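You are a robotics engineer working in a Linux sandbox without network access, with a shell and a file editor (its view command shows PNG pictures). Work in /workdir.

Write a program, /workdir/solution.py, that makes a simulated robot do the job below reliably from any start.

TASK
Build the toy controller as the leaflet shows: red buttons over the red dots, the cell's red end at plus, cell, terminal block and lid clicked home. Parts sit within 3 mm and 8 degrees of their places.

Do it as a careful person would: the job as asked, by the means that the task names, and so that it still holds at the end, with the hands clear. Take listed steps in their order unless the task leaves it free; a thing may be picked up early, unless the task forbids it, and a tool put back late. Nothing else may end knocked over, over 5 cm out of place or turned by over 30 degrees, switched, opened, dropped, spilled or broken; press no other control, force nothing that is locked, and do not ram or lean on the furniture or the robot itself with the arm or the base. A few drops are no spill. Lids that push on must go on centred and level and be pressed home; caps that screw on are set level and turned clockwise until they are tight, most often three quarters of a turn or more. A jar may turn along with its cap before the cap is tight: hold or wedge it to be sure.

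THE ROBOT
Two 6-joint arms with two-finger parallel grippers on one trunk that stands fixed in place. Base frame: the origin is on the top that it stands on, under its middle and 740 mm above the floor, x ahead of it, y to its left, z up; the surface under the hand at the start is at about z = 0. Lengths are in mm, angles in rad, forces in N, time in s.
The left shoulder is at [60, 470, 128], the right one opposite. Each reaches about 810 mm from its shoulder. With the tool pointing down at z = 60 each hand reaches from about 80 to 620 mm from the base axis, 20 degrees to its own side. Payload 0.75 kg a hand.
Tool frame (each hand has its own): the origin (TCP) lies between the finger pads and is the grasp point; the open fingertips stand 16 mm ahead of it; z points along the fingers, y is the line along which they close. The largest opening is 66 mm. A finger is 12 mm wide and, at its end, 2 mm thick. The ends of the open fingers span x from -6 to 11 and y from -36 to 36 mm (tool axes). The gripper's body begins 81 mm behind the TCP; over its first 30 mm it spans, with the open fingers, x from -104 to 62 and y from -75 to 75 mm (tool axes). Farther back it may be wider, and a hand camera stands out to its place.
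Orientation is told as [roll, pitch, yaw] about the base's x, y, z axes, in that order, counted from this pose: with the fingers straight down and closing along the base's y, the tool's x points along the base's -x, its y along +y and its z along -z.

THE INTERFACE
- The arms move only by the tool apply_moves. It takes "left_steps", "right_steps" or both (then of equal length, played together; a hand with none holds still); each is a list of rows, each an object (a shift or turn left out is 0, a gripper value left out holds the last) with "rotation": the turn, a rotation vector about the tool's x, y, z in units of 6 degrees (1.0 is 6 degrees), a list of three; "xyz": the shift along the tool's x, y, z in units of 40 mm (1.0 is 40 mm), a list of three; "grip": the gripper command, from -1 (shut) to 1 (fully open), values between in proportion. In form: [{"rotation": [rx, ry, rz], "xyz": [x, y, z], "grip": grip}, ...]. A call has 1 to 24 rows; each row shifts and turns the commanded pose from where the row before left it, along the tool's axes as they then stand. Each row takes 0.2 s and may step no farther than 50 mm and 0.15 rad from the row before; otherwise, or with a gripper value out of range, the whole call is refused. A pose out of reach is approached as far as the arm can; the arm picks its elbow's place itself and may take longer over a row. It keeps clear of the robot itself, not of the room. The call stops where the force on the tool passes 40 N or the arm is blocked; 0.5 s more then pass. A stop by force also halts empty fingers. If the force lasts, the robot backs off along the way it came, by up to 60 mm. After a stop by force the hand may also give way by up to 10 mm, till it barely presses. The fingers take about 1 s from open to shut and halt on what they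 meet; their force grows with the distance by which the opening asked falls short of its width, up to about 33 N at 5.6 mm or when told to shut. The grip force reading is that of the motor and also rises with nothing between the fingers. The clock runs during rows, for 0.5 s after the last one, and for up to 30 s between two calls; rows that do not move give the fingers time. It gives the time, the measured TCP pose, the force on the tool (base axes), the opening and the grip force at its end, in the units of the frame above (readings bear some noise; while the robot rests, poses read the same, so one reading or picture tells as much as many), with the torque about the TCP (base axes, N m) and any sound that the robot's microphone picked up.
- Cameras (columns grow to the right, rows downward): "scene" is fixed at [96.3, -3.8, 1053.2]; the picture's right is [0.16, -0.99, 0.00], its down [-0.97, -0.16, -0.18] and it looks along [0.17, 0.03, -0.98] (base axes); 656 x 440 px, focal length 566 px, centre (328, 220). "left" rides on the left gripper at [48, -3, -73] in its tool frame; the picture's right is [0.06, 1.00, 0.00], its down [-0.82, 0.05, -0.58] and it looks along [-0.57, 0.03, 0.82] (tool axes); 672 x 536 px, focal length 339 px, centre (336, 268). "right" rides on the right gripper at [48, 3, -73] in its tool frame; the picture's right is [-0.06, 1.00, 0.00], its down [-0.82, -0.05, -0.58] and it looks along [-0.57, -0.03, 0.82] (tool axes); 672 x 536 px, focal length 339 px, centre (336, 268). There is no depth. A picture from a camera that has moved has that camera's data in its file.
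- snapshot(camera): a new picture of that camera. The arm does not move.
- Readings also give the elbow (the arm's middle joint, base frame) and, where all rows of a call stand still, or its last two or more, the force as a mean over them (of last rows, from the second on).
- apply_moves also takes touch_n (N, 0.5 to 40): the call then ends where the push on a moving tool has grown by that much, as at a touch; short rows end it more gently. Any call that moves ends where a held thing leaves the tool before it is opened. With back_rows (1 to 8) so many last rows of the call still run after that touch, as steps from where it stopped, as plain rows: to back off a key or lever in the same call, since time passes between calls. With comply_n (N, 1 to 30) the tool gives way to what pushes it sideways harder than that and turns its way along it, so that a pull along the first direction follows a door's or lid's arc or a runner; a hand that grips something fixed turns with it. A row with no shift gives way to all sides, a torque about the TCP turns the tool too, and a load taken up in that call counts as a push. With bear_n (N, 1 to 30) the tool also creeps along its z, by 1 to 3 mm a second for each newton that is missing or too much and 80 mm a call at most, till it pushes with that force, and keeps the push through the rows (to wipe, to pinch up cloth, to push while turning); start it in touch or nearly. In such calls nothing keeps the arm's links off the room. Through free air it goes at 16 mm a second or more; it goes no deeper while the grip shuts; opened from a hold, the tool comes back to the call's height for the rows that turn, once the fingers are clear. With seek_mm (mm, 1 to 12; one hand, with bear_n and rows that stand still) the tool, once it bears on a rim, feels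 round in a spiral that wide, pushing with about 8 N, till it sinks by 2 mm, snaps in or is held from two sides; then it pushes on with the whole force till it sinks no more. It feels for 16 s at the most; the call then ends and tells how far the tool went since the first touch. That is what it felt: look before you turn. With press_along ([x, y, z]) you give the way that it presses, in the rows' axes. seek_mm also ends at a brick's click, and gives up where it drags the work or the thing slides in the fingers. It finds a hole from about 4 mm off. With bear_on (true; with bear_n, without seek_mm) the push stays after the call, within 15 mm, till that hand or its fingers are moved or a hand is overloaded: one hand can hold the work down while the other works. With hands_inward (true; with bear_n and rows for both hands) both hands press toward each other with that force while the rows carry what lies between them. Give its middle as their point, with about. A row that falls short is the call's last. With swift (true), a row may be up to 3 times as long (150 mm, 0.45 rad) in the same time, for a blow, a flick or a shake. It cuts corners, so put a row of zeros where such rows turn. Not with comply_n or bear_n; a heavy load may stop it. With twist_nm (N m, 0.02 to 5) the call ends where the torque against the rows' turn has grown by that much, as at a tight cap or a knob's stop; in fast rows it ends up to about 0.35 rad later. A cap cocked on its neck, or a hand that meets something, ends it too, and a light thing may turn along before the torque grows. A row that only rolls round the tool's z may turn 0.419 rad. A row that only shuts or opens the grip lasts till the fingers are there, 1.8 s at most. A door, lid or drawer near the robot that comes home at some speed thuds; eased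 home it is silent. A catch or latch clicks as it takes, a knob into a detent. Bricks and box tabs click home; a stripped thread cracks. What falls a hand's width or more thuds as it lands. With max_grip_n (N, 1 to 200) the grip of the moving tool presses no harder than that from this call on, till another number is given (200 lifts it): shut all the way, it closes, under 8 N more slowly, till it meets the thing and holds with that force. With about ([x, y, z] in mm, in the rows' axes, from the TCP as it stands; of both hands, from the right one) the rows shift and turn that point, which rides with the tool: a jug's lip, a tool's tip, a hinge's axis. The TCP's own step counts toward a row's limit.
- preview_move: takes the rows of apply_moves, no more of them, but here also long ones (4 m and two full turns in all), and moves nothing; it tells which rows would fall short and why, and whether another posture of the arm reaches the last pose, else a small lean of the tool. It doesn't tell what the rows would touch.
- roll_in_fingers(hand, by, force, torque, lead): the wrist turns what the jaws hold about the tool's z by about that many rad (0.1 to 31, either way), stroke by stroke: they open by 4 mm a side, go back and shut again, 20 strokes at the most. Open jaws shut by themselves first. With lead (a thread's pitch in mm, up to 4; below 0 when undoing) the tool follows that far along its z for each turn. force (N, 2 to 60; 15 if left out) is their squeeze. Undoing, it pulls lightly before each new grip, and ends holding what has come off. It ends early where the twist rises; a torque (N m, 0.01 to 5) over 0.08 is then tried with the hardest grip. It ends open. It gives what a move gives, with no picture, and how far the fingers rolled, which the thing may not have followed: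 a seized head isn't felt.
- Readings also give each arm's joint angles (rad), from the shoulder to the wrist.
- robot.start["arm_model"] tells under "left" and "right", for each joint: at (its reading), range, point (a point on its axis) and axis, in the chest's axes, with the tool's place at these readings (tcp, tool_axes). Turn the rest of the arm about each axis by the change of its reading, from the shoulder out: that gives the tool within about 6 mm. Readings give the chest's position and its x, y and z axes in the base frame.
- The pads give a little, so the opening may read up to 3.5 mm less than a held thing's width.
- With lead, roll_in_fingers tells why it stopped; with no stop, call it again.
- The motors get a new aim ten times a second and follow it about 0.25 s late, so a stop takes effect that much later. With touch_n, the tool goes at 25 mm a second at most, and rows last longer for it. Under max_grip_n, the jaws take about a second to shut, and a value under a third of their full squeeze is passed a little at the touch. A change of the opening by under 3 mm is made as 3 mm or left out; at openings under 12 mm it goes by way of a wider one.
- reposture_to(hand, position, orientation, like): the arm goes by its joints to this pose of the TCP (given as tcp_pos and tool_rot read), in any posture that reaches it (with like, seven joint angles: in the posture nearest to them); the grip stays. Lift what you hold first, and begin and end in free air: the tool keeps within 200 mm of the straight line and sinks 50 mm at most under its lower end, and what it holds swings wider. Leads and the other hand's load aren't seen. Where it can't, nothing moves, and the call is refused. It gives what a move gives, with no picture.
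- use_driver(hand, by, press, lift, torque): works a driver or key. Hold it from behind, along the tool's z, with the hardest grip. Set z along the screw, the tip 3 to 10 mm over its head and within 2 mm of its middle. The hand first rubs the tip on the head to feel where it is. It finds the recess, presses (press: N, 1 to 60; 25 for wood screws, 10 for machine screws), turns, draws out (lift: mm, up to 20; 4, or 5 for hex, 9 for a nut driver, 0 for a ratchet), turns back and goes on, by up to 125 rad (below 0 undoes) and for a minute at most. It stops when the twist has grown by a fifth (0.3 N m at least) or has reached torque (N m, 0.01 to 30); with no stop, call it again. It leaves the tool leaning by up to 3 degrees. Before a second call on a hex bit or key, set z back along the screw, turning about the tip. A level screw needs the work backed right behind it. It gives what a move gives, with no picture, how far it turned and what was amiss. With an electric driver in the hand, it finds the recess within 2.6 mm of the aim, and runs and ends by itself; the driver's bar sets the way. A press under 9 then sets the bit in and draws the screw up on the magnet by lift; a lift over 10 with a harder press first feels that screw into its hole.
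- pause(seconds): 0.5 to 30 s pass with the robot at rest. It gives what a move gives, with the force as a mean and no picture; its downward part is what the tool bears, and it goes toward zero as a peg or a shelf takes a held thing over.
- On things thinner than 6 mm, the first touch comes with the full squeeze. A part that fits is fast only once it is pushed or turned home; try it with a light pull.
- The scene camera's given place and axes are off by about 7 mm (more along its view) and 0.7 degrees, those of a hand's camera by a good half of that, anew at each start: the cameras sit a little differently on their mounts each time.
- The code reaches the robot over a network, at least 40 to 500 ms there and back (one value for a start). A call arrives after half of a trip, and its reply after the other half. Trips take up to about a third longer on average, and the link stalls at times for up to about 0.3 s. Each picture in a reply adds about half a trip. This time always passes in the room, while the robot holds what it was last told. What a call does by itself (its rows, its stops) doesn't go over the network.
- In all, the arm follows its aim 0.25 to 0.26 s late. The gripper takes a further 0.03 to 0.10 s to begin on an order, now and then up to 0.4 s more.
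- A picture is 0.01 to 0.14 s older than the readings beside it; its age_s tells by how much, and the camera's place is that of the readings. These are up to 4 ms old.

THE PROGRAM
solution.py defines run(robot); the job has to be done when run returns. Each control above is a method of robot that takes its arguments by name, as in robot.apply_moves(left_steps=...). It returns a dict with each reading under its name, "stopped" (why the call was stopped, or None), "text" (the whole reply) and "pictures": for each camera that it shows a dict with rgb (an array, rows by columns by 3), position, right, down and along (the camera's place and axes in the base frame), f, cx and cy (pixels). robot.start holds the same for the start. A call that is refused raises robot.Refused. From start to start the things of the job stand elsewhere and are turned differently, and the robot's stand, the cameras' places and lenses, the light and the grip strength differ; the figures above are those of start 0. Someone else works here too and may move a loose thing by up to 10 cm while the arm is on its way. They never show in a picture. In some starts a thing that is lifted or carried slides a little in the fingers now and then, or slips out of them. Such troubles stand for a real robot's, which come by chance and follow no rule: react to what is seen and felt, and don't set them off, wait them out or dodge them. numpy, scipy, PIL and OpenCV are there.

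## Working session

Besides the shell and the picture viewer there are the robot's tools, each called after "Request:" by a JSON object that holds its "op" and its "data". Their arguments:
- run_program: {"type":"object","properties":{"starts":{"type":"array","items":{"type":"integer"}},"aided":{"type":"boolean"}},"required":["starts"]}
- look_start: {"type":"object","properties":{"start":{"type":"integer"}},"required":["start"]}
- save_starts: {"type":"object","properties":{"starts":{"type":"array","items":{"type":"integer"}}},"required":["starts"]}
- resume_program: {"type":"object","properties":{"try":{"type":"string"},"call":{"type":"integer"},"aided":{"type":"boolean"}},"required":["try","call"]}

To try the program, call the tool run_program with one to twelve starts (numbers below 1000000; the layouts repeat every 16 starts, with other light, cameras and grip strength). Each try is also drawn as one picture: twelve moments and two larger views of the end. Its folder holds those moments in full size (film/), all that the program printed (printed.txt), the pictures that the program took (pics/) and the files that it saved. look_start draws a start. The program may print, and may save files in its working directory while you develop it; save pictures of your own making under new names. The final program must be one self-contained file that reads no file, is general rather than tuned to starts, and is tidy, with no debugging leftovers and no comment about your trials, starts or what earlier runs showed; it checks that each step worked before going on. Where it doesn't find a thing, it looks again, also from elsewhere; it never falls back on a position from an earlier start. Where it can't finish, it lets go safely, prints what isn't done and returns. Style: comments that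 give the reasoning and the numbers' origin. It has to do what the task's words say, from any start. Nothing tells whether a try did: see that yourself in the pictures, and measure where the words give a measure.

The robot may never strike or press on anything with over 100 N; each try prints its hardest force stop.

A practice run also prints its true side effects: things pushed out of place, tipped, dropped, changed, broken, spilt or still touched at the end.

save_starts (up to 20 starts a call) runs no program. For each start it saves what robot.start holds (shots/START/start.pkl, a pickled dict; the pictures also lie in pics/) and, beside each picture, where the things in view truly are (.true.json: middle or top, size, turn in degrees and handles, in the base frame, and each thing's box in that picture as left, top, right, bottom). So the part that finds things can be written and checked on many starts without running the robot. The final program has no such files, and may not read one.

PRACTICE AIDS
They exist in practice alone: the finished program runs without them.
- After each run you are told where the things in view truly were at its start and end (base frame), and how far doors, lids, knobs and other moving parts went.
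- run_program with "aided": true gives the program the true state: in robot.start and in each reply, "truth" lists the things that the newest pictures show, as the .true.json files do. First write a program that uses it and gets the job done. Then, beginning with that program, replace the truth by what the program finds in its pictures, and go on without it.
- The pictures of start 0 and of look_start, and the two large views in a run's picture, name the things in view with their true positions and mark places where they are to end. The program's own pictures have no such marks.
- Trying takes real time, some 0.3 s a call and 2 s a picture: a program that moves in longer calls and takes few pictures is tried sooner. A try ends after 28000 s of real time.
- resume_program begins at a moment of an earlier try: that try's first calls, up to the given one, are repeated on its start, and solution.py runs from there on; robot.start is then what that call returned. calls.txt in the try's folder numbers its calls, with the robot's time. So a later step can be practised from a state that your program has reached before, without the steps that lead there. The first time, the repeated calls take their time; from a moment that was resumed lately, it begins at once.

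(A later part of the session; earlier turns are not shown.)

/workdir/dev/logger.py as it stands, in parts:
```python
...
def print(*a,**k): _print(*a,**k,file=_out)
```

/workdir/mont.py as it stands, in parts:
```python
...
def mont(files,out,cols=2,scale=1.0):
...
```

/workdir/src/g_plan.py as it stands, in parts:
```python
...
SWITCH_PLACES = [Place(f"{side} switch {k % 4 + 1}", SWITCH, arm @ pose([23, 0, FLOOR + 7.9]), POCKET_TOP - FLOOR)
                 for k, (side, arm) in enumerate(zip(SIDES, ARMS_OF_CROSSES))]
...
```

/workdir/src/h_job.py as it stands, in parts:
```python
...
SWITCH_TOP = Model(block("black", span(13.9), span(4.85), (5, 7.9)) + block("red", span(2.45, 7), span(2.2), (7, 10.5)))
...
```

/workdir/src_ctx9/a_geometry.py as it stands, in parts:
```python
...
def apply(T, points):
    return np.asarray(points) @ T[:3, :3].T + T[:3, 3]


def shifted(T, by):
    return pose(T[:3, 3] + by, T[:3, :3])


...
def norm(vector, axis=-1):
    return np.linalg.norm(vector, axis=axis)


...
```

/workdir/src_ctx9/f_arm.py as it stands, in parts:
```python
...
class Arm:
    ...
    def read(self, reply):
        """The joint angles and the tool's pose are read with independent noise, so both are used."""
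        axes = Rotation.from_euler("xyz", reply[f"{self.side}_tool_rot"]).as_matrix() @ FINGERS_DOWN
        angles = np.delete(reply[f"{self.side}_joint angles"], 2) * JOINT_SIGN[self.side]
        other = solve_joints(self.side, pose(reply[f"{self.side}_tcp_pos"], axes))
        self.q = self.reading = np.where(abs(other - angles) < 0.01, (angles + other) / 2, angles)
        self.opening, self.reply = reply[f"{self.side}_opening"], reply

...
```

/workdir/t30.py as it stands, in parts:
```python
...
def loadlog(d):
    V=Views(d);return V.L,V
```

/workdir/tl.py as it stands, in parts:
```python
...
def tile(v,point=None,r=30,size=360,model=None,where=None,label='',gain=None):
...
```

```bash
cd /workdir; cat src/c_render.py src/d_calibration.py; cat tl.py dev/logger.py show.sh
```

```text
# ----------------------------------------------------------------------------- pictures and rendering

FOCAL, CENTRE, SIZE = 339.0, np.array([336.0, 268.0]), (672, 536)     # the hand cameras' lens


MAT_COLOUR = np.array([70, 85, 100], np.float32)      # pictures are balanced to give the mat this colour


class View:
    """A hand picture in balanced colours, with the camera's pose and the pixels that can be trusted."""

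    def __init__(self, camera, rgb, usable):
        self.camera, self.rgb, self.usable = camera, rgb, usable

    def likeness(self):
        """For each material, how much each pixel looks like it (-1 to 1), by its log colour ratios."""
        light = np.log(blur(self.rgb, 0.7) + 6)
        level, a, b = light[..., 1], light[..., 0] - light[..., 1], light[..., 2] - light[..., 1]

        def all_of(*terms):
            return np.clip(np.min(terms, 0), -1, 1)

        # The mat lies at (a, b) = (-0.17, 0.15), the table at (0.05, -0.05), black plastic between.
        sheen = all_of((0.065 - np.hypot(a + 0.045, b - 0.055)) / 0.025, (4.75 - level) / 0.15)
        green = all_of((-0.38 - a) / 0.12, (-0.08 - b) / 0.1)
        bright = np.clip((level - 4.7) / 0.4, 0, 1)
        red = all_of((a - 0.4) / 0.2, (b + 0.3) / 0.1)
        halo = all_of(np.zeros_like(a), grow(red > 0, 3) - 1.0, -red)       # round a button, red bleeds into black
        return {"red": red, "blue": all_of((b - 0.33) / 0.1),
                "green": green, "steel": -green,
                "wood": all_of((0.07 * bright - 0.11 - b) / 0.04, (b + 0.45) / 0.05, (0.13 - abs(a - 0.01)) / 0.04),
                "black": np.max([sheen, halo, all_of((3.7 - level) / 0.35, (0.3 - abs(a)) / 0.1)], 0),
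                "white": all_of((level - 4.95) / 0.1, (0.1 - abs(a)) / 0.03, (0.1 - abs(b - 0.04)) / 0.03),
                "cloth": all_of((-0.42 - b) / 0.1, (a + 0.2) / 0.1)}

    def fixtures(self):
        """Shades and 1/depth of the mat and all that is fixed to it."""
        shades, nearness = render(FIXTURES, inverse(self.camera))
        return shades, np.maximum(nearness, render(WALLS, inverse(self.camera))[1])

    def shows(self, points):
        """Which of these points lie in the trusted part of the picture, not behind something fixed."""
        pixels, depths = project(self.camera, points), apply(inverse(self.camera), points)[..., 2]
        u, v = np.moveaxis(np.clip(pixels, 0, np.array(SIZE) - 1).astype(int), -1, 0)
        inside = ((pixels > 2) & (pixels < np.array(SIZE) - 2)).all(-1)
        return inside & self.usable[v, u] & (self.fixtures[1][v, u] * (depths - 3) < 1)

    def shows_colour(self, material, point):
        u, v = np.clip(project(self.camera, point), 0, np.array(SIZE) - 1).astype(int)
        return self.likeness[material][v, u] > 0

    def without(self, *things):
        """The same view, not trusted where these (model, pose) pairs stand in it."""
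        usable = self.usable
        for model, where in things:
            usable = usable & ~grow(silhouette(model, where, self.camera), 2)
        view = copy.copy(self)
        view.usable = usable
        return view


def blur(image, sigma):
    return cv2.GaussianBlur(image, (0, 0), sigma, borderType=cv2.BORDER_REPLICATE) if sigma else image


def grow(mask, by):
    return cv2.dilate(mask.astype(np.uint8), np.ones((2 * by + 1,) * 2, np.uint8)) > 0


def sample(image, pixels):
    return cv2.remap(image, (pixels - 0.5).astype(np.float32), None, cv2.INTER_LINEAR)


def rays(pixels):
    return np.c_[(np.asarray(pixels) - CENTRE) / FOCAL, np.ones(len(pixels))]


def project(camera, points):
    local = apply(inverse(camera), points)
    return local[..., :2] / np.maximum(local[..., 2:], 1e-3) * FOCAL + CENTRE


def on_plane(camera, pixels, height):
    """Where these pixels' rays meet a level plane (very far off for rays that don't go down)."""
    directions = rays(pixels) @ camera[:3, :3].T
    return camera[:3, 3] + directions * ((height - camera[2, 3]) / np.minimum(directions[:, 2:], -1e-3))


def render(model, M, window=(0, 0, *SIZE), scale=1.0):
    """Shade number and 1/depth over a window of the picture, for the model at M in the camera's frame."""
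    x0, y0, x1, y1 = window
    X, Y = ((((np.arange(round((b - a) * scale)) + 0.5) / scale + a - c) / FOCAL).astype(np.float32)
            for a, b, c in ((x0, x1, CENTRE[0]), (y0, y1, CENTRE[1])))
    shades, nearness = np.zeros((len(Y), len(X)), np.uint8), np.zeros((len(Y), len(X)), np.float32)
    corners, normals = apply(M, model.corners), model.normals @ M[:3, :3].T
    offsets = model.offsets + normals @ M[:3, 3]
    front = np.nonzero((offsets < -1e-3) & (corners[..., 2].min(1) > 3))[0]
    corners, planes = corners[front], (normals[front] / offsets[front, None]).astype(np.float32)
    flat = corners[..., :2] / corners[..., 2:]
    columns = np.searchsorted(X, [flat[..., 0].min(1), flat[..., 0].max(1)])
    rows = np.searchsorted(Y, [flat[..., 1].min(1), flat[..., 1].max(1)])
    # Each edge bounds its face from the left or from the right; `cuts` is where, row by row.
    edges = np.cross(np.roll(corners, -1, 1), corners)
    slope = np.where(abs(edges[..., :1]) < 1e-6, 1e-6, edges[..., :1])
    cuts = -(edges[..., 1:2] * Y + edges[..., 2:] + 1e-3) / slope
    lefts, rights = np.where(slope > 0, cuts, -9).max(1), np.where(slope < 0, cuts, 9).min(1)
    for i in np.nonzero((columns[1] > columns[0]) & (rows[1] > rows[0]))[0]:
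        u, v = slice(*columns[:, i]), slice(*rows[:, i])
        near = planes[i, 0] * X[u] + (planes[i, 1] * Y[v, None] + planes[i, 2])
        seen = (X[u] >= lefts[i, v, None]) & (X[u] <= rights[i, v, None]) & (near > nearness[v, u])
        np.copyto(nearness[v, u], near, where=seen)
        shades[v, u][seen] = model.shade[front[i]]
    return shades, nearness


def silhouette(model, where, camera):
    return render(model, inverse(camera) @ where)[0] > 0


def window_round(camera, points, margin):
    local = apply(inverse(camera), points)
    pixels = project(camera, points)[local[:, 2] > 3]
    if not len(pixels):
        return None
    low, high = np.maximum(pixels.min(0) - margin, 0), np.minimum(pixels.max(0) + margin, SIZE)
    return (*low.astype(int), *high.astype(int)) if (high - low).min() > margin + 2 else None


def crop(image, window):
    return image[window[1]:window[3], window[0]:window[2]]


def imitate(model, where, view, soften):
    """Paints the model as the view's camera would see it, to be compared with the real picture.

    Nothing is assumed about the light: each shade gets the colour that suits the picture best, and
    the background is carried in from round the outline. Both pictures are blurred by `soften`.
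    """
    window = window_round(view.camera, apply(where, model.points), 8 + 3 * soften)
    if window is None:
        return None
    shades, nearness = render(model, inverse(view.camera) @ where, window, 3)
    nearness = nearness[1::3, 1::3]
    hidden = (nearness > 0) & (crop(view.fixtures[1], window) * (1 - 3 * nearness) > nearness)
    real, usable = crop(view.rgb, window), crop(view.usable, window) & ~hidden
    present = np.nonzero(np.bincount(shades.ravel())[1:])[0] + 1
    if not len(present):
        return None
    sigma = np.hypot(0.7, soften)       # 0.7 px is the cameras' own blur
    cover = [cv2.resize((shades == k).view(np.uint8) * np.uint8(255), real.shape[1::-1],
                        interpolation=cv2.INTER_AREA).astype(np.float32) / 255 for k in present]
    outside = ((blur(sum(cover), 0.6 * sigma + 0.4) < 0.03) & usable).astype(np.float32)
    cover = np.stack([blur(c, sigma) for c in cover], -1)
    solid = cover.sum(-1)
    used = (solid > 0.02) & (blur(usable.astype(np.float32), sigma) > 0.97)
    if used.sum() < 30:
        return None
    known = np.dstack([real * outside[..., None], outside])
    known = blur(known, 2.5) + 0.02 * cv2.blur(known, (25, 25))
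    background = known[..., :3] / (known[..., 3:] + 1e-9)
    behind = (1 - solid)[..., None] * background
    real = blur(real, soften)
    A, wanted, weight = cover[used], (real - behind)[used], np.ones(used.sum(), np.float32)
    for _ in range(2):
        weighted = A * weight[:, None]
        colours = np.linalg.solve(weighted.T @ A + 0.3 * np.eye(len(present)),
                                  weighted.T @ wanted + 0.3 * wanted.sum(0) / A.sum()).astype(np.float32)
        misfit = ((wanted - A @ colours) ** 2).sum(1)
        weight = 1 / (1 + misfit / (4 * np.median(misfit) + 1))
    # The facets that stand for a round side have no edges in the real picture.
    materials = np.array(model.materials)[present]
    smooth = np.max([cover[..., materials == material].sum(-1) for material in ("blue", "red", "white")], 0) > 0.97
    return dict(real=real, painted=cover @ colours + behind, background=background, used=used, window=window,
                nearness=nearness, smooth=smooth)


def pull_of_view(model, where, view, soften):
    """Normal equations for the nudge of the model that makes its painting more like the picture."""
    shown = imitate(model, where, view, soften)
    if shown is None:
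        return np.zeros((6, 6)), np.zeros(6)
    reach = 2 * int(2 * np.hypot(1, soften)) + 1
    nearness = cv2.dilate(shown["nearness"], np.ones((reach, reach), np.uint8))
    gx, gy = (cv2.Sobel(shown["painted"], -1, a, 1 - a, ksize=1) / 2 for a in (1, 0))
    contrast = (gx * gx + gy * gy).sum(-1)
    edge = shown["used"] & ~shown["smooth"] & (nearness > 0) & (contrast > 0.5)
    if edge.sum() < 10:
        return np.zeros((6, 6)), np.zeros(6)
    ray = rays(np.argwhere(edge)[:, ::-1] + 0.5 + shown["window"][:2])
    near, axes = nearness[edge][:, None], view.camera[:3, :3]
    lever = apply(view.camera, ray / near) - where[:3, 3]
    J = 0
    for k, gradient in enumerate((gx, gy)):
        flow = (axes[:, k] - ray[:, k:k + 1] * axes[:, 2]) * FOCAL * near
        J = J - gradient[edge][..., None] * np.c_[flow, np.cross(lever, flow)][:, None]
    error = (shown["real"] - shown["painted"])[edge]
    misfit = (error ** 2).sum(1)
    # Glare, shadows and stray things count little; neighbouring pixels are not independent.
    weight = 1 / (np.median(misfit) + 0.05 * contrast[edge] + 2 + misfit / 3) / (6 + 6 * soften ** 2)
    J = J.reshape(-1, 6)
    weighted = J.T * np.repeat(weight, 3)
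    return weighted @ J, weighted @ error.ravel()


def fit(model, where, views, doubt, softens=(2, 2, 1, 1, 0, 0), axes=np.eye(3)):
    """Refines a model's pose on the views. `doubt` is how far it may shift and turn along these axes."""
    expected, both = where, np.kron(np.eye(2), axes)
    prior = both / np.array(doubt, float) ** 2 @ both.T
    for soften in softens:
        H, g = prior.copy(), prior @ difference(expected, where)
        for view in views:
            more_H, more_g = pull_of_view(model, where, view, soften)
            H, g = H + more_H, g + more_g
        # The colours adapt to a misplaced model and so damp each step; 1.25 makes up for it.
        where = nudged(where, 1.25 * np.linalg.solve(H, g))
    return where


def fit_about(faces, point, where, *arguments):
    """As fit, for a shape that turns about this point of itself."""
    return fit(Model(moved(faces, pose(-point))), where @ pose(point), *arguments) @ pose(-point)


def edge_match(model, where, view, shifts):
    """How sharply the picture changes across the model's edges (0 to 1), for each of these shifts of it."""
    window = window_round(view.camera, apply(where, model.points), 4)
    shades, nearness = render(model, inverse(view.camera) @ where, window, 2)
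    light, steps = np.log(view.rgb + 8), []
    for across in np.eye(2, dtype=int):
        next_shades, next_nearness = (np.roll(image, -across[::-1], (0, 1)) for image in (shades, nearness))
        v, u = np.nonzero(shades != next_shades)
        ray = rays((np.c_[u, v] + 0.5 + across / 2) / 2 + window[:2])
        points = apply(view.camera, ray / np.maximum(nearness, next_nearness)[v, u, None])
        pixels = project(view.camera, points + shifts[:, None])
        steps.append(norm(sample(light, pixels + across) - sample(light, pixels - across)))
    return np.tanh(np.hstack(steps) / 0.35).mean(1)


# ----------------------------------------------------------------------------- the mat's grid

def line_points(rgb, where):
    """Sub-pixel points on thin bright lines, with the lines' normals."""
    light = blur(np.log(rgb.sum(2) + 18), 1.3)
    gx, gy = cv2.Sobel(light, -1, 1, 0, ksize=1) / 2, cv2.Sobel(light, -1, 0, 1, ksize=1) / 2
    xx, yy = cv2.Sobel(light, -1, 2, 0, ksize=1), cv2.Sobel(light, -1, 0, 2, ksize=1)
    xy = cv2.Sobel(gx, -1, 0, 1, ksize=1) / 2
    strength = np.maximum(np.hypot((xx - yy) / 2, xy) - (xx + yy) / 2, 0)
    angle = np.arctan2(blur(-2 * xy * strength, 3), blur((yy - xx) * strength, 3)) / 2
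    nx, ny = np.cos(angle), np.sin(angle)
    curve = xx * nx * nx + 2 * xy * nx * ny + yy * ny * ny
    peak = -(gx * nx + gy * ny) / np.minimum(curve, -1e-6)
    found = (curve < -0.007) & (abs(peak) < 0.55) & where
    _, labels, stats, _ = cv2.connectedComponentsWithStats(found.view(np.uint8))
    found &= stats[labels, cv2.CC_STAT_AREA] >= 12
    normals = np.c_[nx[found], ny[found]]
    return np.argwhere(found)[:, ::-1] + 0.5 + peak[found][:, None] * normals, normals


def settle_on_grid(camera, ray, family, widths):
    """Moves the camera till the rays meet the nearest grid lines. Gives pose, misses (px), information."""
    across, n = np.eye(3)[family], np.arange(len(ray))
    for width in widths:
        direction = ray @ camera[:3, :3].T
        depth = (MAT_TOP - camera[2, 3]) / direction[:, 2]
        lever = direction * depth[:, None]
        miss = (lever[n, family] + camera[family, 3] + GRID_PITCH / 2) % GRID_PITCH - GRID_PITCH / 2
        slope = across - np.outer(direction[n, family] / direction[:, 2], UP)
        to_pixels = FOCAL / depth / norm((slope @ camera[:3, :3])[:, :2])
        J, miss = np.c_[slope, np.cross(lever, slope)] * to_pixels[:, None], miss * to_pixels
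        weighted = J.T / (1 + (miss / width) ** 2) ** 2
        H = weighted @ J + np.diag([0.1] * 3 + [1e3] * 3)
        camera = nudged(camera, -np.linalg.solve(H, weighted @ miss))
    return camera, miss, H


def grid_guesses(camera, ray, planes):
    """Camera poses that suit the grid, for a reading that may be several degrees off."""
    for lean in itertools.product(np.arange(-3, 4) * 0.03, repeat=2):
        axes = rot([*lean, 0]) @ camera[:3, :3]
        normal = planes @ axes.T
        axes = rz(-np.angle(np.exp(4j * np.arctan2(normal[:, 1], normal[:, 0])).sum()) / 4) @ axes
        normal, direction = planes @ axes.T, ray @ axes.T
        family = (abs(normal[:, 1]) > abs(normal[:, 0])).astype(int)
        # At the right height the lines of each family fall in step with the grid's pitch.
        heights = (camera[2, 3] - MAT_TOP) * np.exp(np.linspace(-0.15, 0.15, 31))
        turns = np.outer(heights, direction[np.arange(len(ray)), family] / -direction[:, 2]) / GRID_PITCH
        sums = np.array([np.exp(2j * np.pi * turns[:, family == k]).sum(1) for k in (0, 1)])
        best = np.argmax(abs(sums).sum(0))
        place = -np.angle(sums[:, best]) / (2 * np.pi) * GRID_PITCH
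        place += np.round((camera[:2, 3] - place) / GRID_PITCH) * GRID_PITCH
        yield abs(sums[:, best]).sum(), pose([*place, heights[best] + MAT_TOP], axes)


def camera_from_grid(rgb, on_mat, camera, rough):
    """The camera's true pose (but for whole squares) and its covariance, or None."""
    pixels, normals = line_points(rgb, on_mat)
    near = norm(on_plane(camera, pixels, MAT_TOP) - camera[:3, 3]) < 2.5 * (camera[2, 3] - MAT_TOP)
    ray, normals = rays(pixels[near]), normals[near]
    if len(ray) < 200:
        return None
    planes = np.cross(ray, np.c_[-normals[:, 1], normals[:, 0], np.zeros(len(ray))])
    guesses = [camera]
    if rough:
        few = slice(None, None, len(ray) // 300 + 1)
        guesses = [g for _, g in sorted(grid_guesses(camera, ray[few], planes[few]), key=lambda g: -g[0])[:4]]
    results = []
    for guess in guesses:
        normal = planes @ guess[:3, :3].T
        family = (abs(normal[:, 1]) > abs(normal[:, 0])).astype(int)
        results.append(settle_on_grid(guess, ray, family, (8, 5, 3, 2, 1, 0.7, 0.5, 0.5)))
    camera, miss, H = max(results, key=lambda result: (abs(result[1]) < 0.8).sum())
    if (abs(miss) < 0.8).mean() < 0.8:
        return None
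    # Points along one line share their errors, so each counts as good to 1.5 px only.
    return camera, np.linalg.inv(H) * 1.5 ** 2


def bare_mat(rgb, usable, camera, slack):
    """Pixels that show the blue mat: the bluest wide stretch where the mat should be."""
    coarse = np.argwhere(np.ones((SIZE[1] // 4, SIZE[0] // 4)))[:, ::-1] * 4 + 2
    x, y, _ = on_plane(camera, coarse, MAT_TOP).T
    inside = (abs(x) < MAT_X[1] + slack) & (y > MAT_Y[0] - slack) & (y < MAT_Y[1] + slack)
    inside = np.kron(inside.reshape(SIZE[1] // 4, -1), np.ones((4, 4), bool)) & usable
    light = np.log(blur(rgb, 2) + 4)
    blue, green = light[..., 2] - light[..., 0], light[..., 2] - light[..., 1]
    if inside.sum() < 3000:
        return np.zeros_like(usable)
    bluest = inside & (blue + green > np.percentile((blue + green)[inside], 80))
    return inside & (abs(blue - np.median(blue[bluest])) < 0.14) & (abs(green - np.median(green[bluest])) < 0.08)


# ----------------------------------------------------------------------------- calibration

# The hand cameras' nominal places on the tools, as the start's readings give them.
NOMINAL_EYE = {"left": pose([47.78, -2.59, -73.84], Rotation.from_matrix(
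                   [[0.0607, -0.8166, -0.574], [0.9982, 0.0498, 0.0346], [0.0003, -0.5751, 0.8181]]).as_matrix()),
               "right": pose([47.68, 2.74, -73.41], Rotation.from_matrix(
                   [[-0.0589, -0.8167, -0.574], [0.9983, -0.0483, -0.0337], [-0.0002, -0.575, 0.8181]]).as_matrix())}
# The robot faces the mat from about 290 mm; the pictures settle where it really stands.
NOMINAL_BASE = pose([-40, -290, 0], rz(np.pi / 2))


def cross_matrix(v):
    return np.cross(np.eye(3), v)


def fingertip_shift(rgb, eye):
    """How far the open fingertips lie from where the camera at `eye` expects them (tool axes)."""
    light = np.log(blur(rgb.sum(2), 1) + 12)
    ends = []
    for s in (-1, 1):
        def corner(back, side, thick):
            section = finger_section(TIP - back)
            return section[side], s * (WIDE_OPEN / 2 + thick * section[2]), TIP - back
        # The three edges that form each fingertip's outline.
        ends += [(corner(0, 0, 0), corner(0, 1, 0)), (corner(0, 0, 0), corner(20, 0, 0)),
                 (corner(0, 1, 1), corner(20, 1, 1))]
    ends = np.repeat(np.array(ends), 8, 0)
    points = ends[:, 0] + np.tile(np.linspace(0.15, 0.85, 8), 6)[:, None] * (ends[:, 1] - ends[:, 0])
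    across = (project(eye, ends[:, 1]) - project(eye, ends[:, 0]))[:, ::-1] * [1, -1]
    core = project(eye, points * [0, 1.05, 0] + [TIP_MIDDLE, 0, TIP - 10])
    outward = across * (np.sign(((project(eye, points) - core) * across).sum(1)) / norm(across))[:, None]
    best = np.zeros(3)
    for step, n in ((0.8, 15), (0.2, 6), (0.05, 5)):
        shifts = best + step * np.array(list(itertools.product(range(-n, n + 1), repeat=3)))
        pixels, gap = project(eye, points + shifts[:, None]), outward * max(1, 2 * step)
        best = shifts[np.argmax(np.tanh((sample(light, pixels + gap) - sample(light, pixels - gap)) / 0.6).sum(1))]
    return best


class Calibration:
    """Where a tool and its camera truly are for given joint readings, learnt from all its pictures.

    The unknowns are the joints' zeros, their give per N m, the base's pose and the camera's mount.
    """
    SPREAD = np.r_[0.006, 0.01, 0.01, 0.05, 0.05, 0.05, [0.001] * 3, [0.005] * 3,
                   60, 30, 4, 0.01, 0.01, 0.06, 0.4, 0.4, 0.6, [0.007] * 3]
    READING_NOISE = 0.0007

    def __init__(self, side):
        self.side, self.sightings = side, []
        self.mount = NOMINAL_EYE[side]
        self.set(np.zeros(24))
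        self.covariance = np.diag(self.SPREAD ** 2)

    def set(self, errors):
        self.errors = errors
        self.base = nudged(NOMINAL_BASE, errors[12:18])
        self.eye = nudged(np.eye(4), errors[18:]) @ self.mount

    def joint_errors(self, q):
        return self.errors[:6] + self.errors[6:12] * joint_loads(self.side, q)

    def tool(self, q):
        return self.base @ chain(self.side, q + self.joint_errors(q))[0]

    def rough_joints(self, tools):
        """Readings for many tool poses at once, leaving out the slight give of the joints."""
        return solve_joints(self.side, inverse(self.base) @ tools) - self.errors[:6]

    def joints(self, tool):
        q = self.rough_joints(tool)
        return q - self.errors[6:12] * joint_loads(self.side, q)

    def linearised(self, q):
        """The camera's pose, and the nudge that each unknown gives it."""
        loads = joint_loads(self.side, q)
        tool, axes, at = chain(self.side, q + self.errors[:6] + self.errors[6:12] * loads)
        tool, axes, at = self.base @ tool, axes @ self.base[:3, :3].T, apply(self.base, at)
        camera = tool @ self.eye
        by_joints = np.vstack([np.cross(axes, camera[:3, 3] - at).T, axes.T])
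        by_base, by_mount = np.eye(6), np.eye(6)
        by_base[:3, 3:] = -cross_matrix(camera[:3, 3] - self.base[:3, 3])
        by_mount[:3, 3:] = -cross_matrix(self.eye[:3, 3])
        return camera, np.hstack([by_joints, by_joints * loads, by_base, np.kron(np.eye(2), tool[:3, :3]) @ by_mount])

    def predict(self, q):
        """The camera's pose and how uncertain its place is (mm)."""
        camera, J = self.linearised(q)
        return camera, np.sqrt(np.trace(J[:3] @ self.covariance @ J[:3].T))

    def weighed(self, q, camera, covariance):
        """The pose between a sighted one and the predicted one. A small patch of grid leaves much open."""
        expected, J = self.linearised(q)
        spread = self.READING_NOISE ** 2 * J[:, :6] @ J[:, :6].T + np.diag([0.3] * 3 + [0.0015] * 3) ** 2
        return nudged(expected, spread @ np.linalg.solve(spread + covariance, difference(camera, expected)))

    def learn(self, q, camera, covariance):
        self.sightings.append((q, camera, covariance + np.diag([0.1] * 3 + [0.0004] * 3) ** 2))
        early = len(self.sightings) < 8
        for _ in range(4 if early else 1):
            H = np.diag(self.SPREAD ** -2)
            g = -H @ self.errors
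            for q, camera, covariance in self.sightings:
                expected, J = self.linearised(q)
                weight = np.linalg.inv(covariance + self.READING_NOISE ** 2 * J[:, :6] @ J[:, :6].T)
                miss = difference(camera, expected)
                if not early:       # a stray sighting must not spoil the rest
                    weight = weight / (1 + miss @ weight @ miss / 60)
                H, g = H + J.T @ weight @ J, g + J.T @ weight @ miss
            self.covariance = np.linalg.inv(H)
            self.set(self.errors + self.covariance @ g)


def squares_off(rgb, camera):
    """By how many whole squares the camera is misplaced, going by the housing's red dots."""
    red = (rgb[..., 0] > 1.55 * rgb[..., 1]) & (rgb[..., 0] > 1.4 * rgb[..., 2]) & (rgb[..., 0] > 50)
    _, _, stats, middles = cv2.connectedComponentsWithStats(red.view(np.uint8))
    middles = middles[1:][stats[1:, cv2.CC_STAT_AREA] >= 8]
    if len(middles) < 4:
        return None
    gaps = (DOTS[:, None] - on_plane(camera, middles + 0.5, FLOOR)).reshape(-1, 3)
    squares = np.round(gaps / GRID_PITCH) * GRID_PITCH + 0.0
    shifts, votes = np.unique(squares[norm(gaps - squares) < 2], axis=0, return_counts=True)
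    return shifts[np.argmax(votes)] if len(votes) and votes.max() >= 4 else None
exec(open('/workdir/t30.py').read())
KINDS={k.name:k for k in (CELL,TERMINAL,SWITCH,PAD,LID)}
def tile(v,point=None,r=30,size=360,model=None,where=None,label='',gain=None):
    if point is None and v.held:
        where=v.camera@inverse(v.eye)@v.held[1] if where is None else where;model=KINDS[v.held[0]].model;point=where[:3,3]
    if point is None: point=(v.camera@inverse(v.eye)@pose([3.5,0,16]))[:3,3]
    c=project(v.camera,np.array(point,float));R=int(r*FOCAL/norm(v.camera[:3,3]-point))
    c=np.clip(c,R,np.array(SIZE)-R);win=(int(c[0])-R,int(c[1])-R,int(c[0])+R,int(c[1])+R);s=size/(2*R)
    im=cv2.resize(zoom(v.rgb,win,1,gain),(size,size),interpolation=cv2.INTER_CUBIC)
    if model is not None: outline(im,model,inverse(v.camera)@where,s,win,(0,255,255))
    cv2.putText(im,str(label),(3,16),0,.55,(255,255,255),2);return im
def replay(L,side):
    """yields (snapshot count, name, kwargs, reply, aims of the rows, reading)"""
    s=0;T=None
    for nm,k,r in L:
        if nm=='snapshot': s+=1
        if nm=='reposture_to' and k['hand']==side:
            T=pose(k['position'],Rotation.from_euler('xyz',k['orientation']).as_matrix()@FINGERS_DOWN);aims=[solve_joints(side,T)]
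        elif nm=='apply_moves' and side+'_steps' in k and T is not None:
            aims=[]
            for x in k[side+'_steps']:
                T=T@pose(np.array(x.get('xyz',[0,0,0.]))*40,rot(np.array(x.get('rotation',[0,0,0.]))*6*DEG));aims.append(solve_joints(side,T))
        else: continue
        yield s,nm,k,r,np.array(aims),np.delete(r[side+'_joint angles'],2)*JOINT_SIGN[side]
def ortho(v,xr,yr,z,s=10,step=5,O=np.eye(4)):
    X,Y=np.meshgrid((np.arange(xr[0]*s,xr[1]*s)+.5)/s,-(np.arange(-yr[1]*s,-yr[0]*s)+.5)/s)
    P=apply(O,np.c_[X.ravel(),Y.ravel(),np.full(X.size,z)]);u=(project(v.camera,P)-.5).astype(np.float32).reshape(*X.shape,2)
    im=cv2.remap(v.rgb[:,:,::-1].copy(),u[...,0],u[...,1],cv2.INTER_CUBIC)
    im=np.clip(im*(235/np.percentile(im,99)),0,255).astype(np.uint8)
    for x in range(int(np.ceil(xr[0]/step))*step,xr[1],step):
        for y in range(int(np.ceil(yr[0]/step))*step,yr[1],step): cv2.circle(im,(int((x-xr[0])*s),int((yr[1]-y)*s)),1,(255,0,255),-1)
        if x%5==0: cv2.putText(im,str(x),(int((x-xr[0])*s)-8,12),0,.45,(0,255,255),1)
    return im
View.doubt=0
import pickle,time,traceback
np.set_printoptions(suppress=True,linewidth=200,precision=2)
LOG=[]
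class Spy:
    def __init__(s,robot): s._r=robot;s.start=robot.start;s.Refused=robot.Refused;LOG.append(('start',{},{a:b for a,b in robot.start.items() if a!='pictures'}))
    def __getattr__(s,name):
        def call(**k):
            r=getattr(s._r,name)(**k);LOG.append((name,k,{a:b for a,b in r.items() if a!='pictures'}));return r
        return call
def save_log():
    pickle.dump(LOG,open('light.pkl','wb'))
_out=open('debug.txt','w',buffering=1);_print=print
def print(*a,**k): _print(*a,**k,file=_out)
#!/bin/bash
# show.sh run from to
grep -v "^   look" runs/$1/debug.txt | sed -n "$2,$3p" | sed -E 's/ +/ /g; s/\[ /[/g; s/ \]/]/g' | cut -c1-${4:-170}
```

```bash
cd /workdir; grep -n "RESULT left switch\|TROUBLE" runs/022_start107/debug.txt | cut -c1-170; cat t30.py; cat t60.py
```

```text
198:RESULT left switch 2 [ 0.28  0.42  0.44 -0.    0.   -0.  ] 0.82 False
201:RESULT left switch 3 [ 0.75  0.47  0.17 -0.   -0.   -0.  ] 0.71 False
204:RESULT left switch 1 [-0.02  0.21 -0.29  0.    0.   -0.  ] 0.77 False
207:RESULT left switch 4 [-0.82  0.28  2.87 -0.    0.   -0.  ] 0.82 False
235:TROUBLE something is in the way of the switch
289:RESULT left switch 2 [ 0.15  0.39  0.54 -0.    0.   -0.  ] 0.84 False
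292:RESULT left switch 3 [ 0.42  0.35 -0.33 -0.   -0.   -0.  ] 0.72 False
295:RESULT left switch 1 [-0.03  0.21 -0.26  0.    0.   -0.  ] 0.77 False
298:RESULT left switch 4 [-0.74  0.49  3.84  0.    0.    0.  ] 0.82 False
346:RESULT left switch 2 [ 0.09  0.34  0.46 -0.    0.   -0.  ] 0.82 False
349:RESULT left switch 3 [ 0.34  0.51 -0.3   0.   -0.   -0.  ] 0.73 False
352:RESULT left switch 1 [-0.24  0.26 -0.08  0.    0.   -0.  ] 0.74 False
355:RESULT left switch 4 [-0.56  0.46  2.83 -0.    0.   -0.  ] 0.85 False
403:RESULT left switch 2 [ 0.2   0.49  0.76 -0.    0.   -0.  ] 0.83 False
406:RESULT left switch 3 [ 0.67  0.6  -0.08 -0.   -0.   -0.  ] 0.7 False
409:RESULT left switch 1 [-0.11  0.25 -0.33  0.    0.    0.  ] 0.77 False
412:RESULT left switch 4 [-0.09  0.39  1.33 -0.    0.   -0.  ] 0.85 False
563:RESULT left switch 2 [ 0.29  0.51 -0.31 -0.    0.    0.  ] 0.81 False
566:RESULT left switch 3 [ 0.23  0.54 -0.46  0.    0.   -0.  ] 0.79 False
569:RESULT left switch 1 [-0.11  0.35 -0.32  0.    0.   -0.  ] 0.83 False
572:RESULT left switch 4 [ 0.31  0.3  -0.32  0.   -0.   -0.  ] 0.81 False
exec(open('lib0.py').read())
class Views:
    def __init__(s,d):
        s.d='/workdir/runs/'+d+'/'
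        if not os.path.exists(s.d+'light.pkl'):
            L=pickle.load(open(s.d+'log.pkl','rb'))
            for n,k,r in L: r.pop('pictures',None)
            pickle.dump(L,open(s.d+'light.pkl','wb'));os.remove(s.d+'log.pkl')
        s.L=pickle.load(open(s.d+'light.pkl','rb'));s.meta=[None]+[k for n,k,r in s.L if n=='view']
        s.files=[None]+sorted([f for f in glob.glob(s.d+'pics/*.png') if not os.path.basename(f).startswith('000')],key=lambda f:int(os.path.basename(f).split('_')[0]))
    def __len__(s): return len(s.meta)
    def __getitem__(s,i):
        kw=s.meta[i];rgb=cv2.imread(s.files[i])[...,::-1].astype(np.float32)*kw['gains']
        fingers=render(Model(finger_faces(kw['opening'],85)),inverse(kw['eye']))[0]>0
        v=View(kw['camera'],rgb,~grow(fingers,4));v.__dict__.update({k:kw[k] for k in kw if k!='camera'});v.tool=v.camera@inverse(v.eye);return v
def loadlog(d):
    V=Views(d);return V.L,V
exec(open('tl.py').read())
import re
def note(*a): pass
class J(Job):
    def __init__(s): s.scene=Scene();s.lid=LID_SEAT
ALL={p.name:(p,st) for st in STEPS for p in st}
for run in sys.argv[1:]:
    L,V=loadlog(run);looks=[];cases=[]
    for l in open('runs/%s/debug.txt'%run):
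        m=re.match(r'   look #(\d+)',l)
        if m: looks.append(int(m[1]))
        m=re.match(r'RESULT (cell|terminal block|lid|\w+ switch 1|\w+ key pad 1)',l)
        if m and (m[1],looks[-2],looks[-1]) not in cases: cases.append((m[1],looks[-2],looks[-1]))
    j=J()
    for name,a,b in cases[:9]:
        step=ALL[name][1]
        for p in step:
            if not any(q.place is p for q in j.scene.parts): q=Part(p.kind,p.seat);q.place=p;j.scene.parts.append(q)
        parts=[q for q in j.scene.parts if q.place in step];views=[V[a],V[b]];out=[]
        for q in parts:
            p,q.place=q.place,None
            others=[(o.kind.model,o.where) for o in parts if o is not q]
            w,s,m=j.see_fitted(q,p,views,others);e=difference(nearest_way(q.kind,w,s),s)
            s2=''
            if q.kind is SWITCH:
                rev=[v.shows_colour('red',apply(w,BUTTON*[-1,1,1])) for v in views];s2='REV' if any(rev) else ''
            q.place=p;out.append('%.1f %.1f %.0f m%.2f%s'%(norm(e[:2]),e[2],norm(e[3:])*57,m,s2))
        print(run,name,a,' | '.join(out))
```

```bash
cd /workdir; export OMP_NUM_THREADS=1 OPENBLAS_NUM_THREADS=1; sed -n 170,240p runs/022_start107/debug.txt | sed -E 's/ +/ /g' | cut -c1-150
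cat > t81.py <<'E'
exec(open('tl.py').read())
L,V=loadlog('022_start107')
snaps=[None]+[r for nm,k,r in L if nm=='snapshot']
for i in (72,73,74,75,76,77,78,102,103,104,118,119,120,135,136,137):
    for t in snaps[i].get('truth',[]):
        c=np.array(t.get('centre',[0,0,0]))
        p=apply(V.meta[i]['base'],c)
        if norm(p[:2]-[-58,-23])<12: print(i,t.get('name'),c,p.round(1),t.get('yaw'),t.get('tilt'))
E
python3 t81.py
```

```text
 look #67 left NOGRID [ 0.01 -0.04 -0.04] call 194 cpu 97
fixture [0.35 0.78] 0.12
down False [-0.08 0.22 0.34 -0.11 -0.07 0.12] [0.0, -0.7, 2.8] 0
PLAN switch [-201.07 206.18 18.9 ] [-0. 0. 1.] 0.81 left left switch 4 0.67 None 457.1 9.7 0.0
 look #68 left grid [ 0.17 0.21 -0.04] call 198 cpu 98
over 0 [-0.23 -0.39 1.04]
take switch [-1.52 0.08 -0.93]
opening 9.0 9.7 20.6
 look #69 left grid [-0.3 0.26 -0.11] call 202 cpu 110
at grasp [ 0.18 0. -2.26 0. -0.07 0. ] 0.12 0.85 0.68
 look #70 left grid [ 0.23 0.24 -0.05] call 205 cpu 111
held [-0.67 0. 1.9 -0. 0. 0. ] 0.02 False
fixture [0.37 0.89] 0.12
 look #71 left grid [ 0.3 0.22 -0.06] call 207 cpu 111
held [-0.9 0. 1.79 0. 0. 0. ] 0.01 False
fixture [0.35 0.78] 0.12
align 0 [ 1.11 0.15 0.2 -0.23 -0.01 -0.3 ] 1.18
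 look #72 left grid [ 0.35 0.32 -0.19] call 209 cpu 111
held [-1.12 0. 2.24 -0. 0. -0. ] 0.03 False
fixture [0.41 0.76] 0.12
align 1 [ 0.29 0.53 0.25 0.18 0.03 -0.09] 0.56
 look #73 left grid [ 0.36 0.36 -0.22] call 211 cpu 112
fixture [0.41 0.9 ] 0.12
down False [-0.03 0.04 0.06 0.18 -0.03 0.02] [-0.1, -1.9, 4.6] 0
 look #74 left grid [ 0.69 0.3 -0.19] call 215 cpu 112
 look #75 left grid [ 0.13 0.04 -0.26] call 217 cpu 113
fixture [-0.14 0.61] 0.13
fixture [0.4 0.43] 0.1
RESULT left switch 2 [ 0.28 0.42 0.44 -0. 0. -0. ] 0.82 False
fixture [-0.37 0.57] 0.13
fixture [0.53 0.22] 0.1
RESULT left switch 3 [ 0.75 0.47 0.17 -0. -0. -0. ] 0.71 False
fixture [0.28 0.71] 0.13
fixture [0.57 0.79] 0.1
RESULT left switch 1 [-0.02 0.21 -0.29 0. 0. -0. ] 0.77 False
fixture [0.22 0.64] 0.13
fixture [0.6 0.74] 0.1
RESULT left switch 4 [-0.82 0.28 2.87 -0. 0. -0. ] 0.82 False
PLAN switch [-58.22 -21.98 24.77] [ 0. -0. 1.] 0.83 left None 3.13 [ 0.57 0. -0.82] 507.2 9.7 0.0
 look #76 left grid [ 0.41 0.35 -0.07] call 219 cpu 119
PLAN switch [-60.58 -21.98 27.89] [0. 0. 1.] 0.71 left None 3.01 [-0.55 -0.15 -0.82] 515.7 9.7 0.0
 look #77 right grid [-0.2 0.31 0.3 ] call 222 cpu 123
PLAN switch [-57.51 -22.05 24.44] [ 0.12 -0.32 -0.94] 0.53 left None 12.39 [-0.13 0.56 -0.82] 524.9 9.7 49.74
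 look #78 right grid [ 0.53 0.01 -0.36] call 224 cpu 132
PLAN switch [-60.2 -21.29 24.15] [-0.02 -0.48 0.88] 0.57 left None 6.25 None 524.9 9.7 9.95
 look #79 left grid [-0.12 -0.03 -0.25] call 228 cpu 140
PLAN switch [-142.29 -68.81 18.9 ] [0. 0. 1.] 0.88 left left switch 4 0.7 None 564.4 9.7 0.0
 look #80 left grid [ 0.23 0.48 -0.12] call 231 cpu 148
over 0 [ 1.24 -0.18 -0.02]
over 1 [-0.22 -0.05 -0.31]
take switch [ 0.69 -0.33 0.39]
opening 9.0 9.7 20.5
 look #81 left grid [0.13 0.13 0.19] call 236 cpu 154
at grasp [-0.5 0. 0.19 0. -0.35 0. ] -0.06 0.89 0.46
 look #82 left grid [0.33 0.09 0.05] call 240 cpu 155
held [-0. 0. 0. -0. -0. -0.] 0.0 False
fixture [0.41 0.68] 0.13
 look #83 left grid [ 0.38 0.05 -0.17] call 242 cpu 155
held [-0. -0. 0. -0. -0. 0.] 0.0 False
fixture [0.32 0.72] 0.12
align 0 [ 3.6 1.55 9.4 0.36 -0.79 0.3 ] 3.78
 look #84 left grid [-0.05 0.24 0.01] call 244 cpu 155
held [-0. 0. 0. -0. 0. -0.] 0.0 False
fixture [0.31 0.72] 0.12
align 1 [ 4.15 -2.19 9.14 0.24 -0.92 -0.61] 4.43
TROUBLE something is in the way of the switch
 look #85 left grid [-0.26 0.13 -0.17] call 247 cpu 157
held [-0.45 -0. 0.34 0. -0. -0. ] 0.0 False
put down [-0.36 0.08 -0.18]
 look #86 left grid [-0.18 0.16 0.33] call 252 cpu 157
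 look #87 left grid [0.55 0.12 0.07] call 254 cpu 158
72 large micro switch [261.  73.  32.] [-56.6 -18.6  30.8] 180.0 1
73 large micro switch [261.  73.  23.] [-56.6 -18.6  21.8] 180.0 1
74 large micro switch [261.  73.  23.] [-56.6 -18.6  21.8] 180.0 0
75 large micro switch [261.  73.  23.] [-56.6 -18.6  21.9] 180.0 0
76 large micro switch [261.  73.  23.] [-56.6 -18.6  21.9] 180.0 0
102 large micro switch [261.  73.  23.] [-56.5 -18.6  22.3] -180.0 1
103 large micro switch [261.  73.  23.] [-56.5 -18.6  22.3] -180.0 0
104 large micro switch [261.  73.  23.] [-56.5 -18.6  22.3] -180.0 0
118 large micro switch [261.  73.  23.] [-56.4 -18.5  22.3] -180.0 0
119 large micro switch [261.  73.  23.] [-56.4 -18.5  22.3] -180.0 0
120 large micro switch [261.  73.  23.] [-56.4 -18.5  22.4] -180.0 0
135 large micro switch [261.  72.  23.] [-55.4 -18.5  22.4] 180.0 0
136 large micro switch [261.  72.  23.] [-55.4 -18.5  22.4] 180.0 0
137 large micro switch [261.  72.  23.] [-55.4 -18.5  22.4] 180.0 0
```

```bash
cd /workdir; export OMP_NUM_THREADS=1 OPENBLAS_NUM_THREADS=1
cat > t82.py <<'E'
exec(open('tl.py').read())
L,V=loadlog('022_start107')
seat=SWITCH_PLACES[3].seat
ims=[]
for i in (74,75,76,77):
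    v=V[i];ims.append(tile(v,seat[:3,3],28,330,label=i))
for i in (74,75,76,77):
    v=V[i];ims.append(tile(v,seat[:3,3],28,330,SWITCH_TOP,shifted(seat,[0.3,0.6,0]),label=i))
mont(ims,'/tmp/m.png',4)
E
python3 t82.py
```

```text
(no output)
```

View /tmp/m.png

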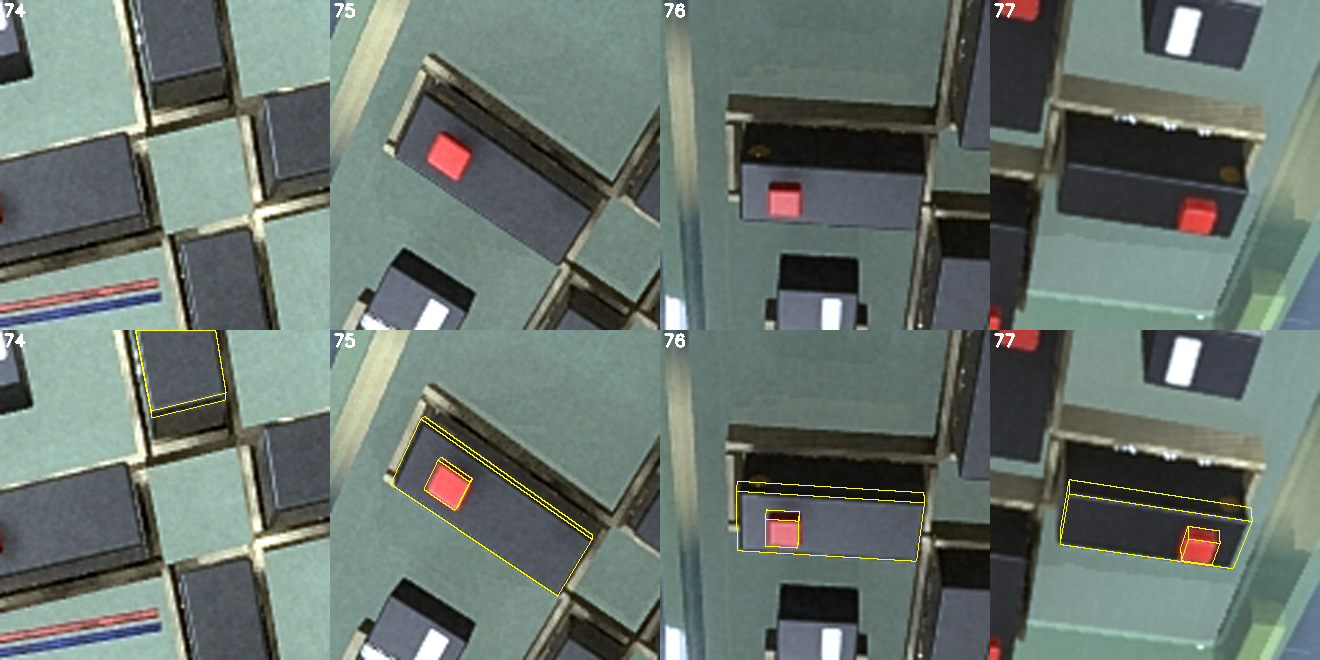

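```bash
cd /workdir; grep -v "^   look" runs/022_start10/debug.txt | sed -n 1,45p | sed -E 's/ +/ /g' | cut -c1-150; echo; grep -h "^at grasp" runs/02[0-2]_start*/debug.txt | sed -E 's/.*\] +//' | awk '{print $2}' | sort -n | head -20 | tr '\n' ' '; echo; grep -c "^at grasp" runs/02[0-2]_start*/debug.txt | awk -F: '{s+=$2} END{print s}'
```

```text
found [1, 1, 8, 1, 8]
PLAN cell [-276.71 242.92 7. ] [ 0. -0. 1.] 0.97 left cell 3.48 None 84.8 14 0.0
over 0 [ 0.78 -0.75 1.67]
over 1 [-0.25 0.71 0.76]
take cell [-0.12 -0.58 -0.62]
opening 12.6 14 32.8
at grasp [-0.38 0. -2.37 0. -0.21 0. ] -0.38 0.98 1.16
held [-0.02 -0.02 0.92 -0. 0.9 -0. ] 0.02 False
fixture [-0.18 0.52] 0.7
held [-0.01 -0.34 0.63 -0. 0.77 0. ] 0.0 False
fixture [-0.19 0.32] 0.49
align 0 [-0.02 -1.68 1.43 0.02 -0.01 -0.3 ] 1.81
held [-0.02 0.03 0.87 0. 0.98 -0. ] 0.01 False
fixture [-0.5 0.09] 0.49
align 1 [-0.71 -0.73 -1.77 -0.02 0.08 0.3 ] 0.86
held [-0.02 -0.05 0.93 0. 0.98 -0. ] 0.03 False
fixture [-0.34 0.41] 0.49
align 2 [-0.14 0.19 1.57 -0.01 -0.33 0.15] 0.25
held [-0.14 -0.07 -0.5 -0. 5.12 -0. ] 0.23 True
fixture [-0.66 0.28] 0.49
down -1.0 [-0.44 0.11 5.79 -0. -8.83 0.05] [-15.25 -23.74 21.43]
held [ 0. -0.02 -0.16 -0. -0.18 0. ] -0.0 False
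fixture [-0.68 0.27] 0.41
held [-0.01 -0.03 0.31 -0. 0.42 0. ] -0.0 False
fixture [-0.76 0.38] 0.44
align 0 [-0.46 -0.83 2.29 0.02 -0.11 -0.25] 0.94
held [-0.01 0.02 0.23 0. 0.36 -0. ] -0.0 False
fixture [-0.69 0.4 ] 0.45
align 1 [ 0.23 -0.08 -1.37 -0.02 -0.17 0.25] 0.26
held [-0.01 -0.05 0.24 -0. 0.22 -0. ] 0.0 False
fixture [-0.62 -0.44] 0.45
down -1.0 [ 0.17 0.05 7.03 -0.01 -3.64 0.36] [-15.03 -24.64 23.98]
TROUBLE a pose is out of reach
fixture [-0.71 0.51] 0.44
fixture [-0.49 0.45] 0.41
RESULT cell [ 0.33 0.25 3.1 0. -2.95 -0.02] 0.92 False
press 2.97 [ 2.74 -23.29 31.25]
 TEXT heard: snap
push 10 [ 3.11 -23.79 28.3 ] 1
fixture [0.5 0.19] 0.34
fixture [0.27 0.17] 0.29
RESULT cell [-0.06 -0.01 0.77 0. -0.7 -0.01] 0.96 True
PLAN terminal block [-171.08 102.12 16.6 ] [-0. 1. 0.] 0.9 left None 4.36 [ 0.59 -0.38 -0.71] 169.4 21.8 49.74
PLAN terminal block [-171.2 102.11 16.5 ] [-0. -1. 0.] 0.74 left None 4.33 None 216.4 21.8 49.74
over 0 [-0.76 -0.77 1.22]

-0.19 -0.16 -0.16 -0.16 -0.16 -0.14 0.27 0.44 0.45 0.47 0.51 0.52 0.52 0.54 0.58 0.6 0.64 0.65 0.65 0.68 
530
```

```bash
cd /workdir; grep -n -B8 -A3 "TROUBLE" runs/022_start100/debug.txt | sed -E 's/ +/ /g' | cut -c1-150 | head -60; grep -h "TROUBLE" runs/02[0-2]_start*/debug.txt | sort | uniq -c
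```

```text
331-PLAN switch [-156.97 -102.61 4.93] [-0. 1. -0.] 0.8 left None 7.16 None 698.3 15.8 0.0
332- look #107 left grid [-0.41 -0.12 0.07] call 304 cpu 127
333-over 0 [-2.36 4.22 -0.22]
334-over 1 [-0.83 0.67 0.72]
335-take switch [-1.27 0.49 0.24]
336-opening 14.8 15.8 33.1
337- look #108 left grid [-0.22 -0.01 0.19] call 309 cpu 128
338-at grasp [-1.81 -0. -0.23 0. -0.05 0. ] 0.11 0.27 1.07
339:TROUBLE the fingers don't hold the switch as they should
340- look #109 left grid [ 0.47 -0.26 0.04] call 313 cpu 129
341-PLAN switch [-320.21 -104.01 5.15] [-0. 1. 0.] 0.77 left None 7.48 None 723.8 27.8 9.95
342- look #110 left grid [ 0.08 -0.07 0.16] call 315 cpu 132
      1 TROUBLE a pose is out of reach
      9 TROUBLE something is in the way of the key pad
      4 TROUBLE something is in the way of the switch
      2 TROUBLE the cell has left the fingers
     10 TROUBLE the fingers don't get down beside the switch
      1 TROUBLE the fingers don't hold the switch as they should
      6 TROUBLE the fingers don't hold the terminal block as they should
      1 TROUBLE the left arm stopped: stopped in row 16 (left hand): the arm was blocked (upper arm on something outside); the commanded pose is now the measured one
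```

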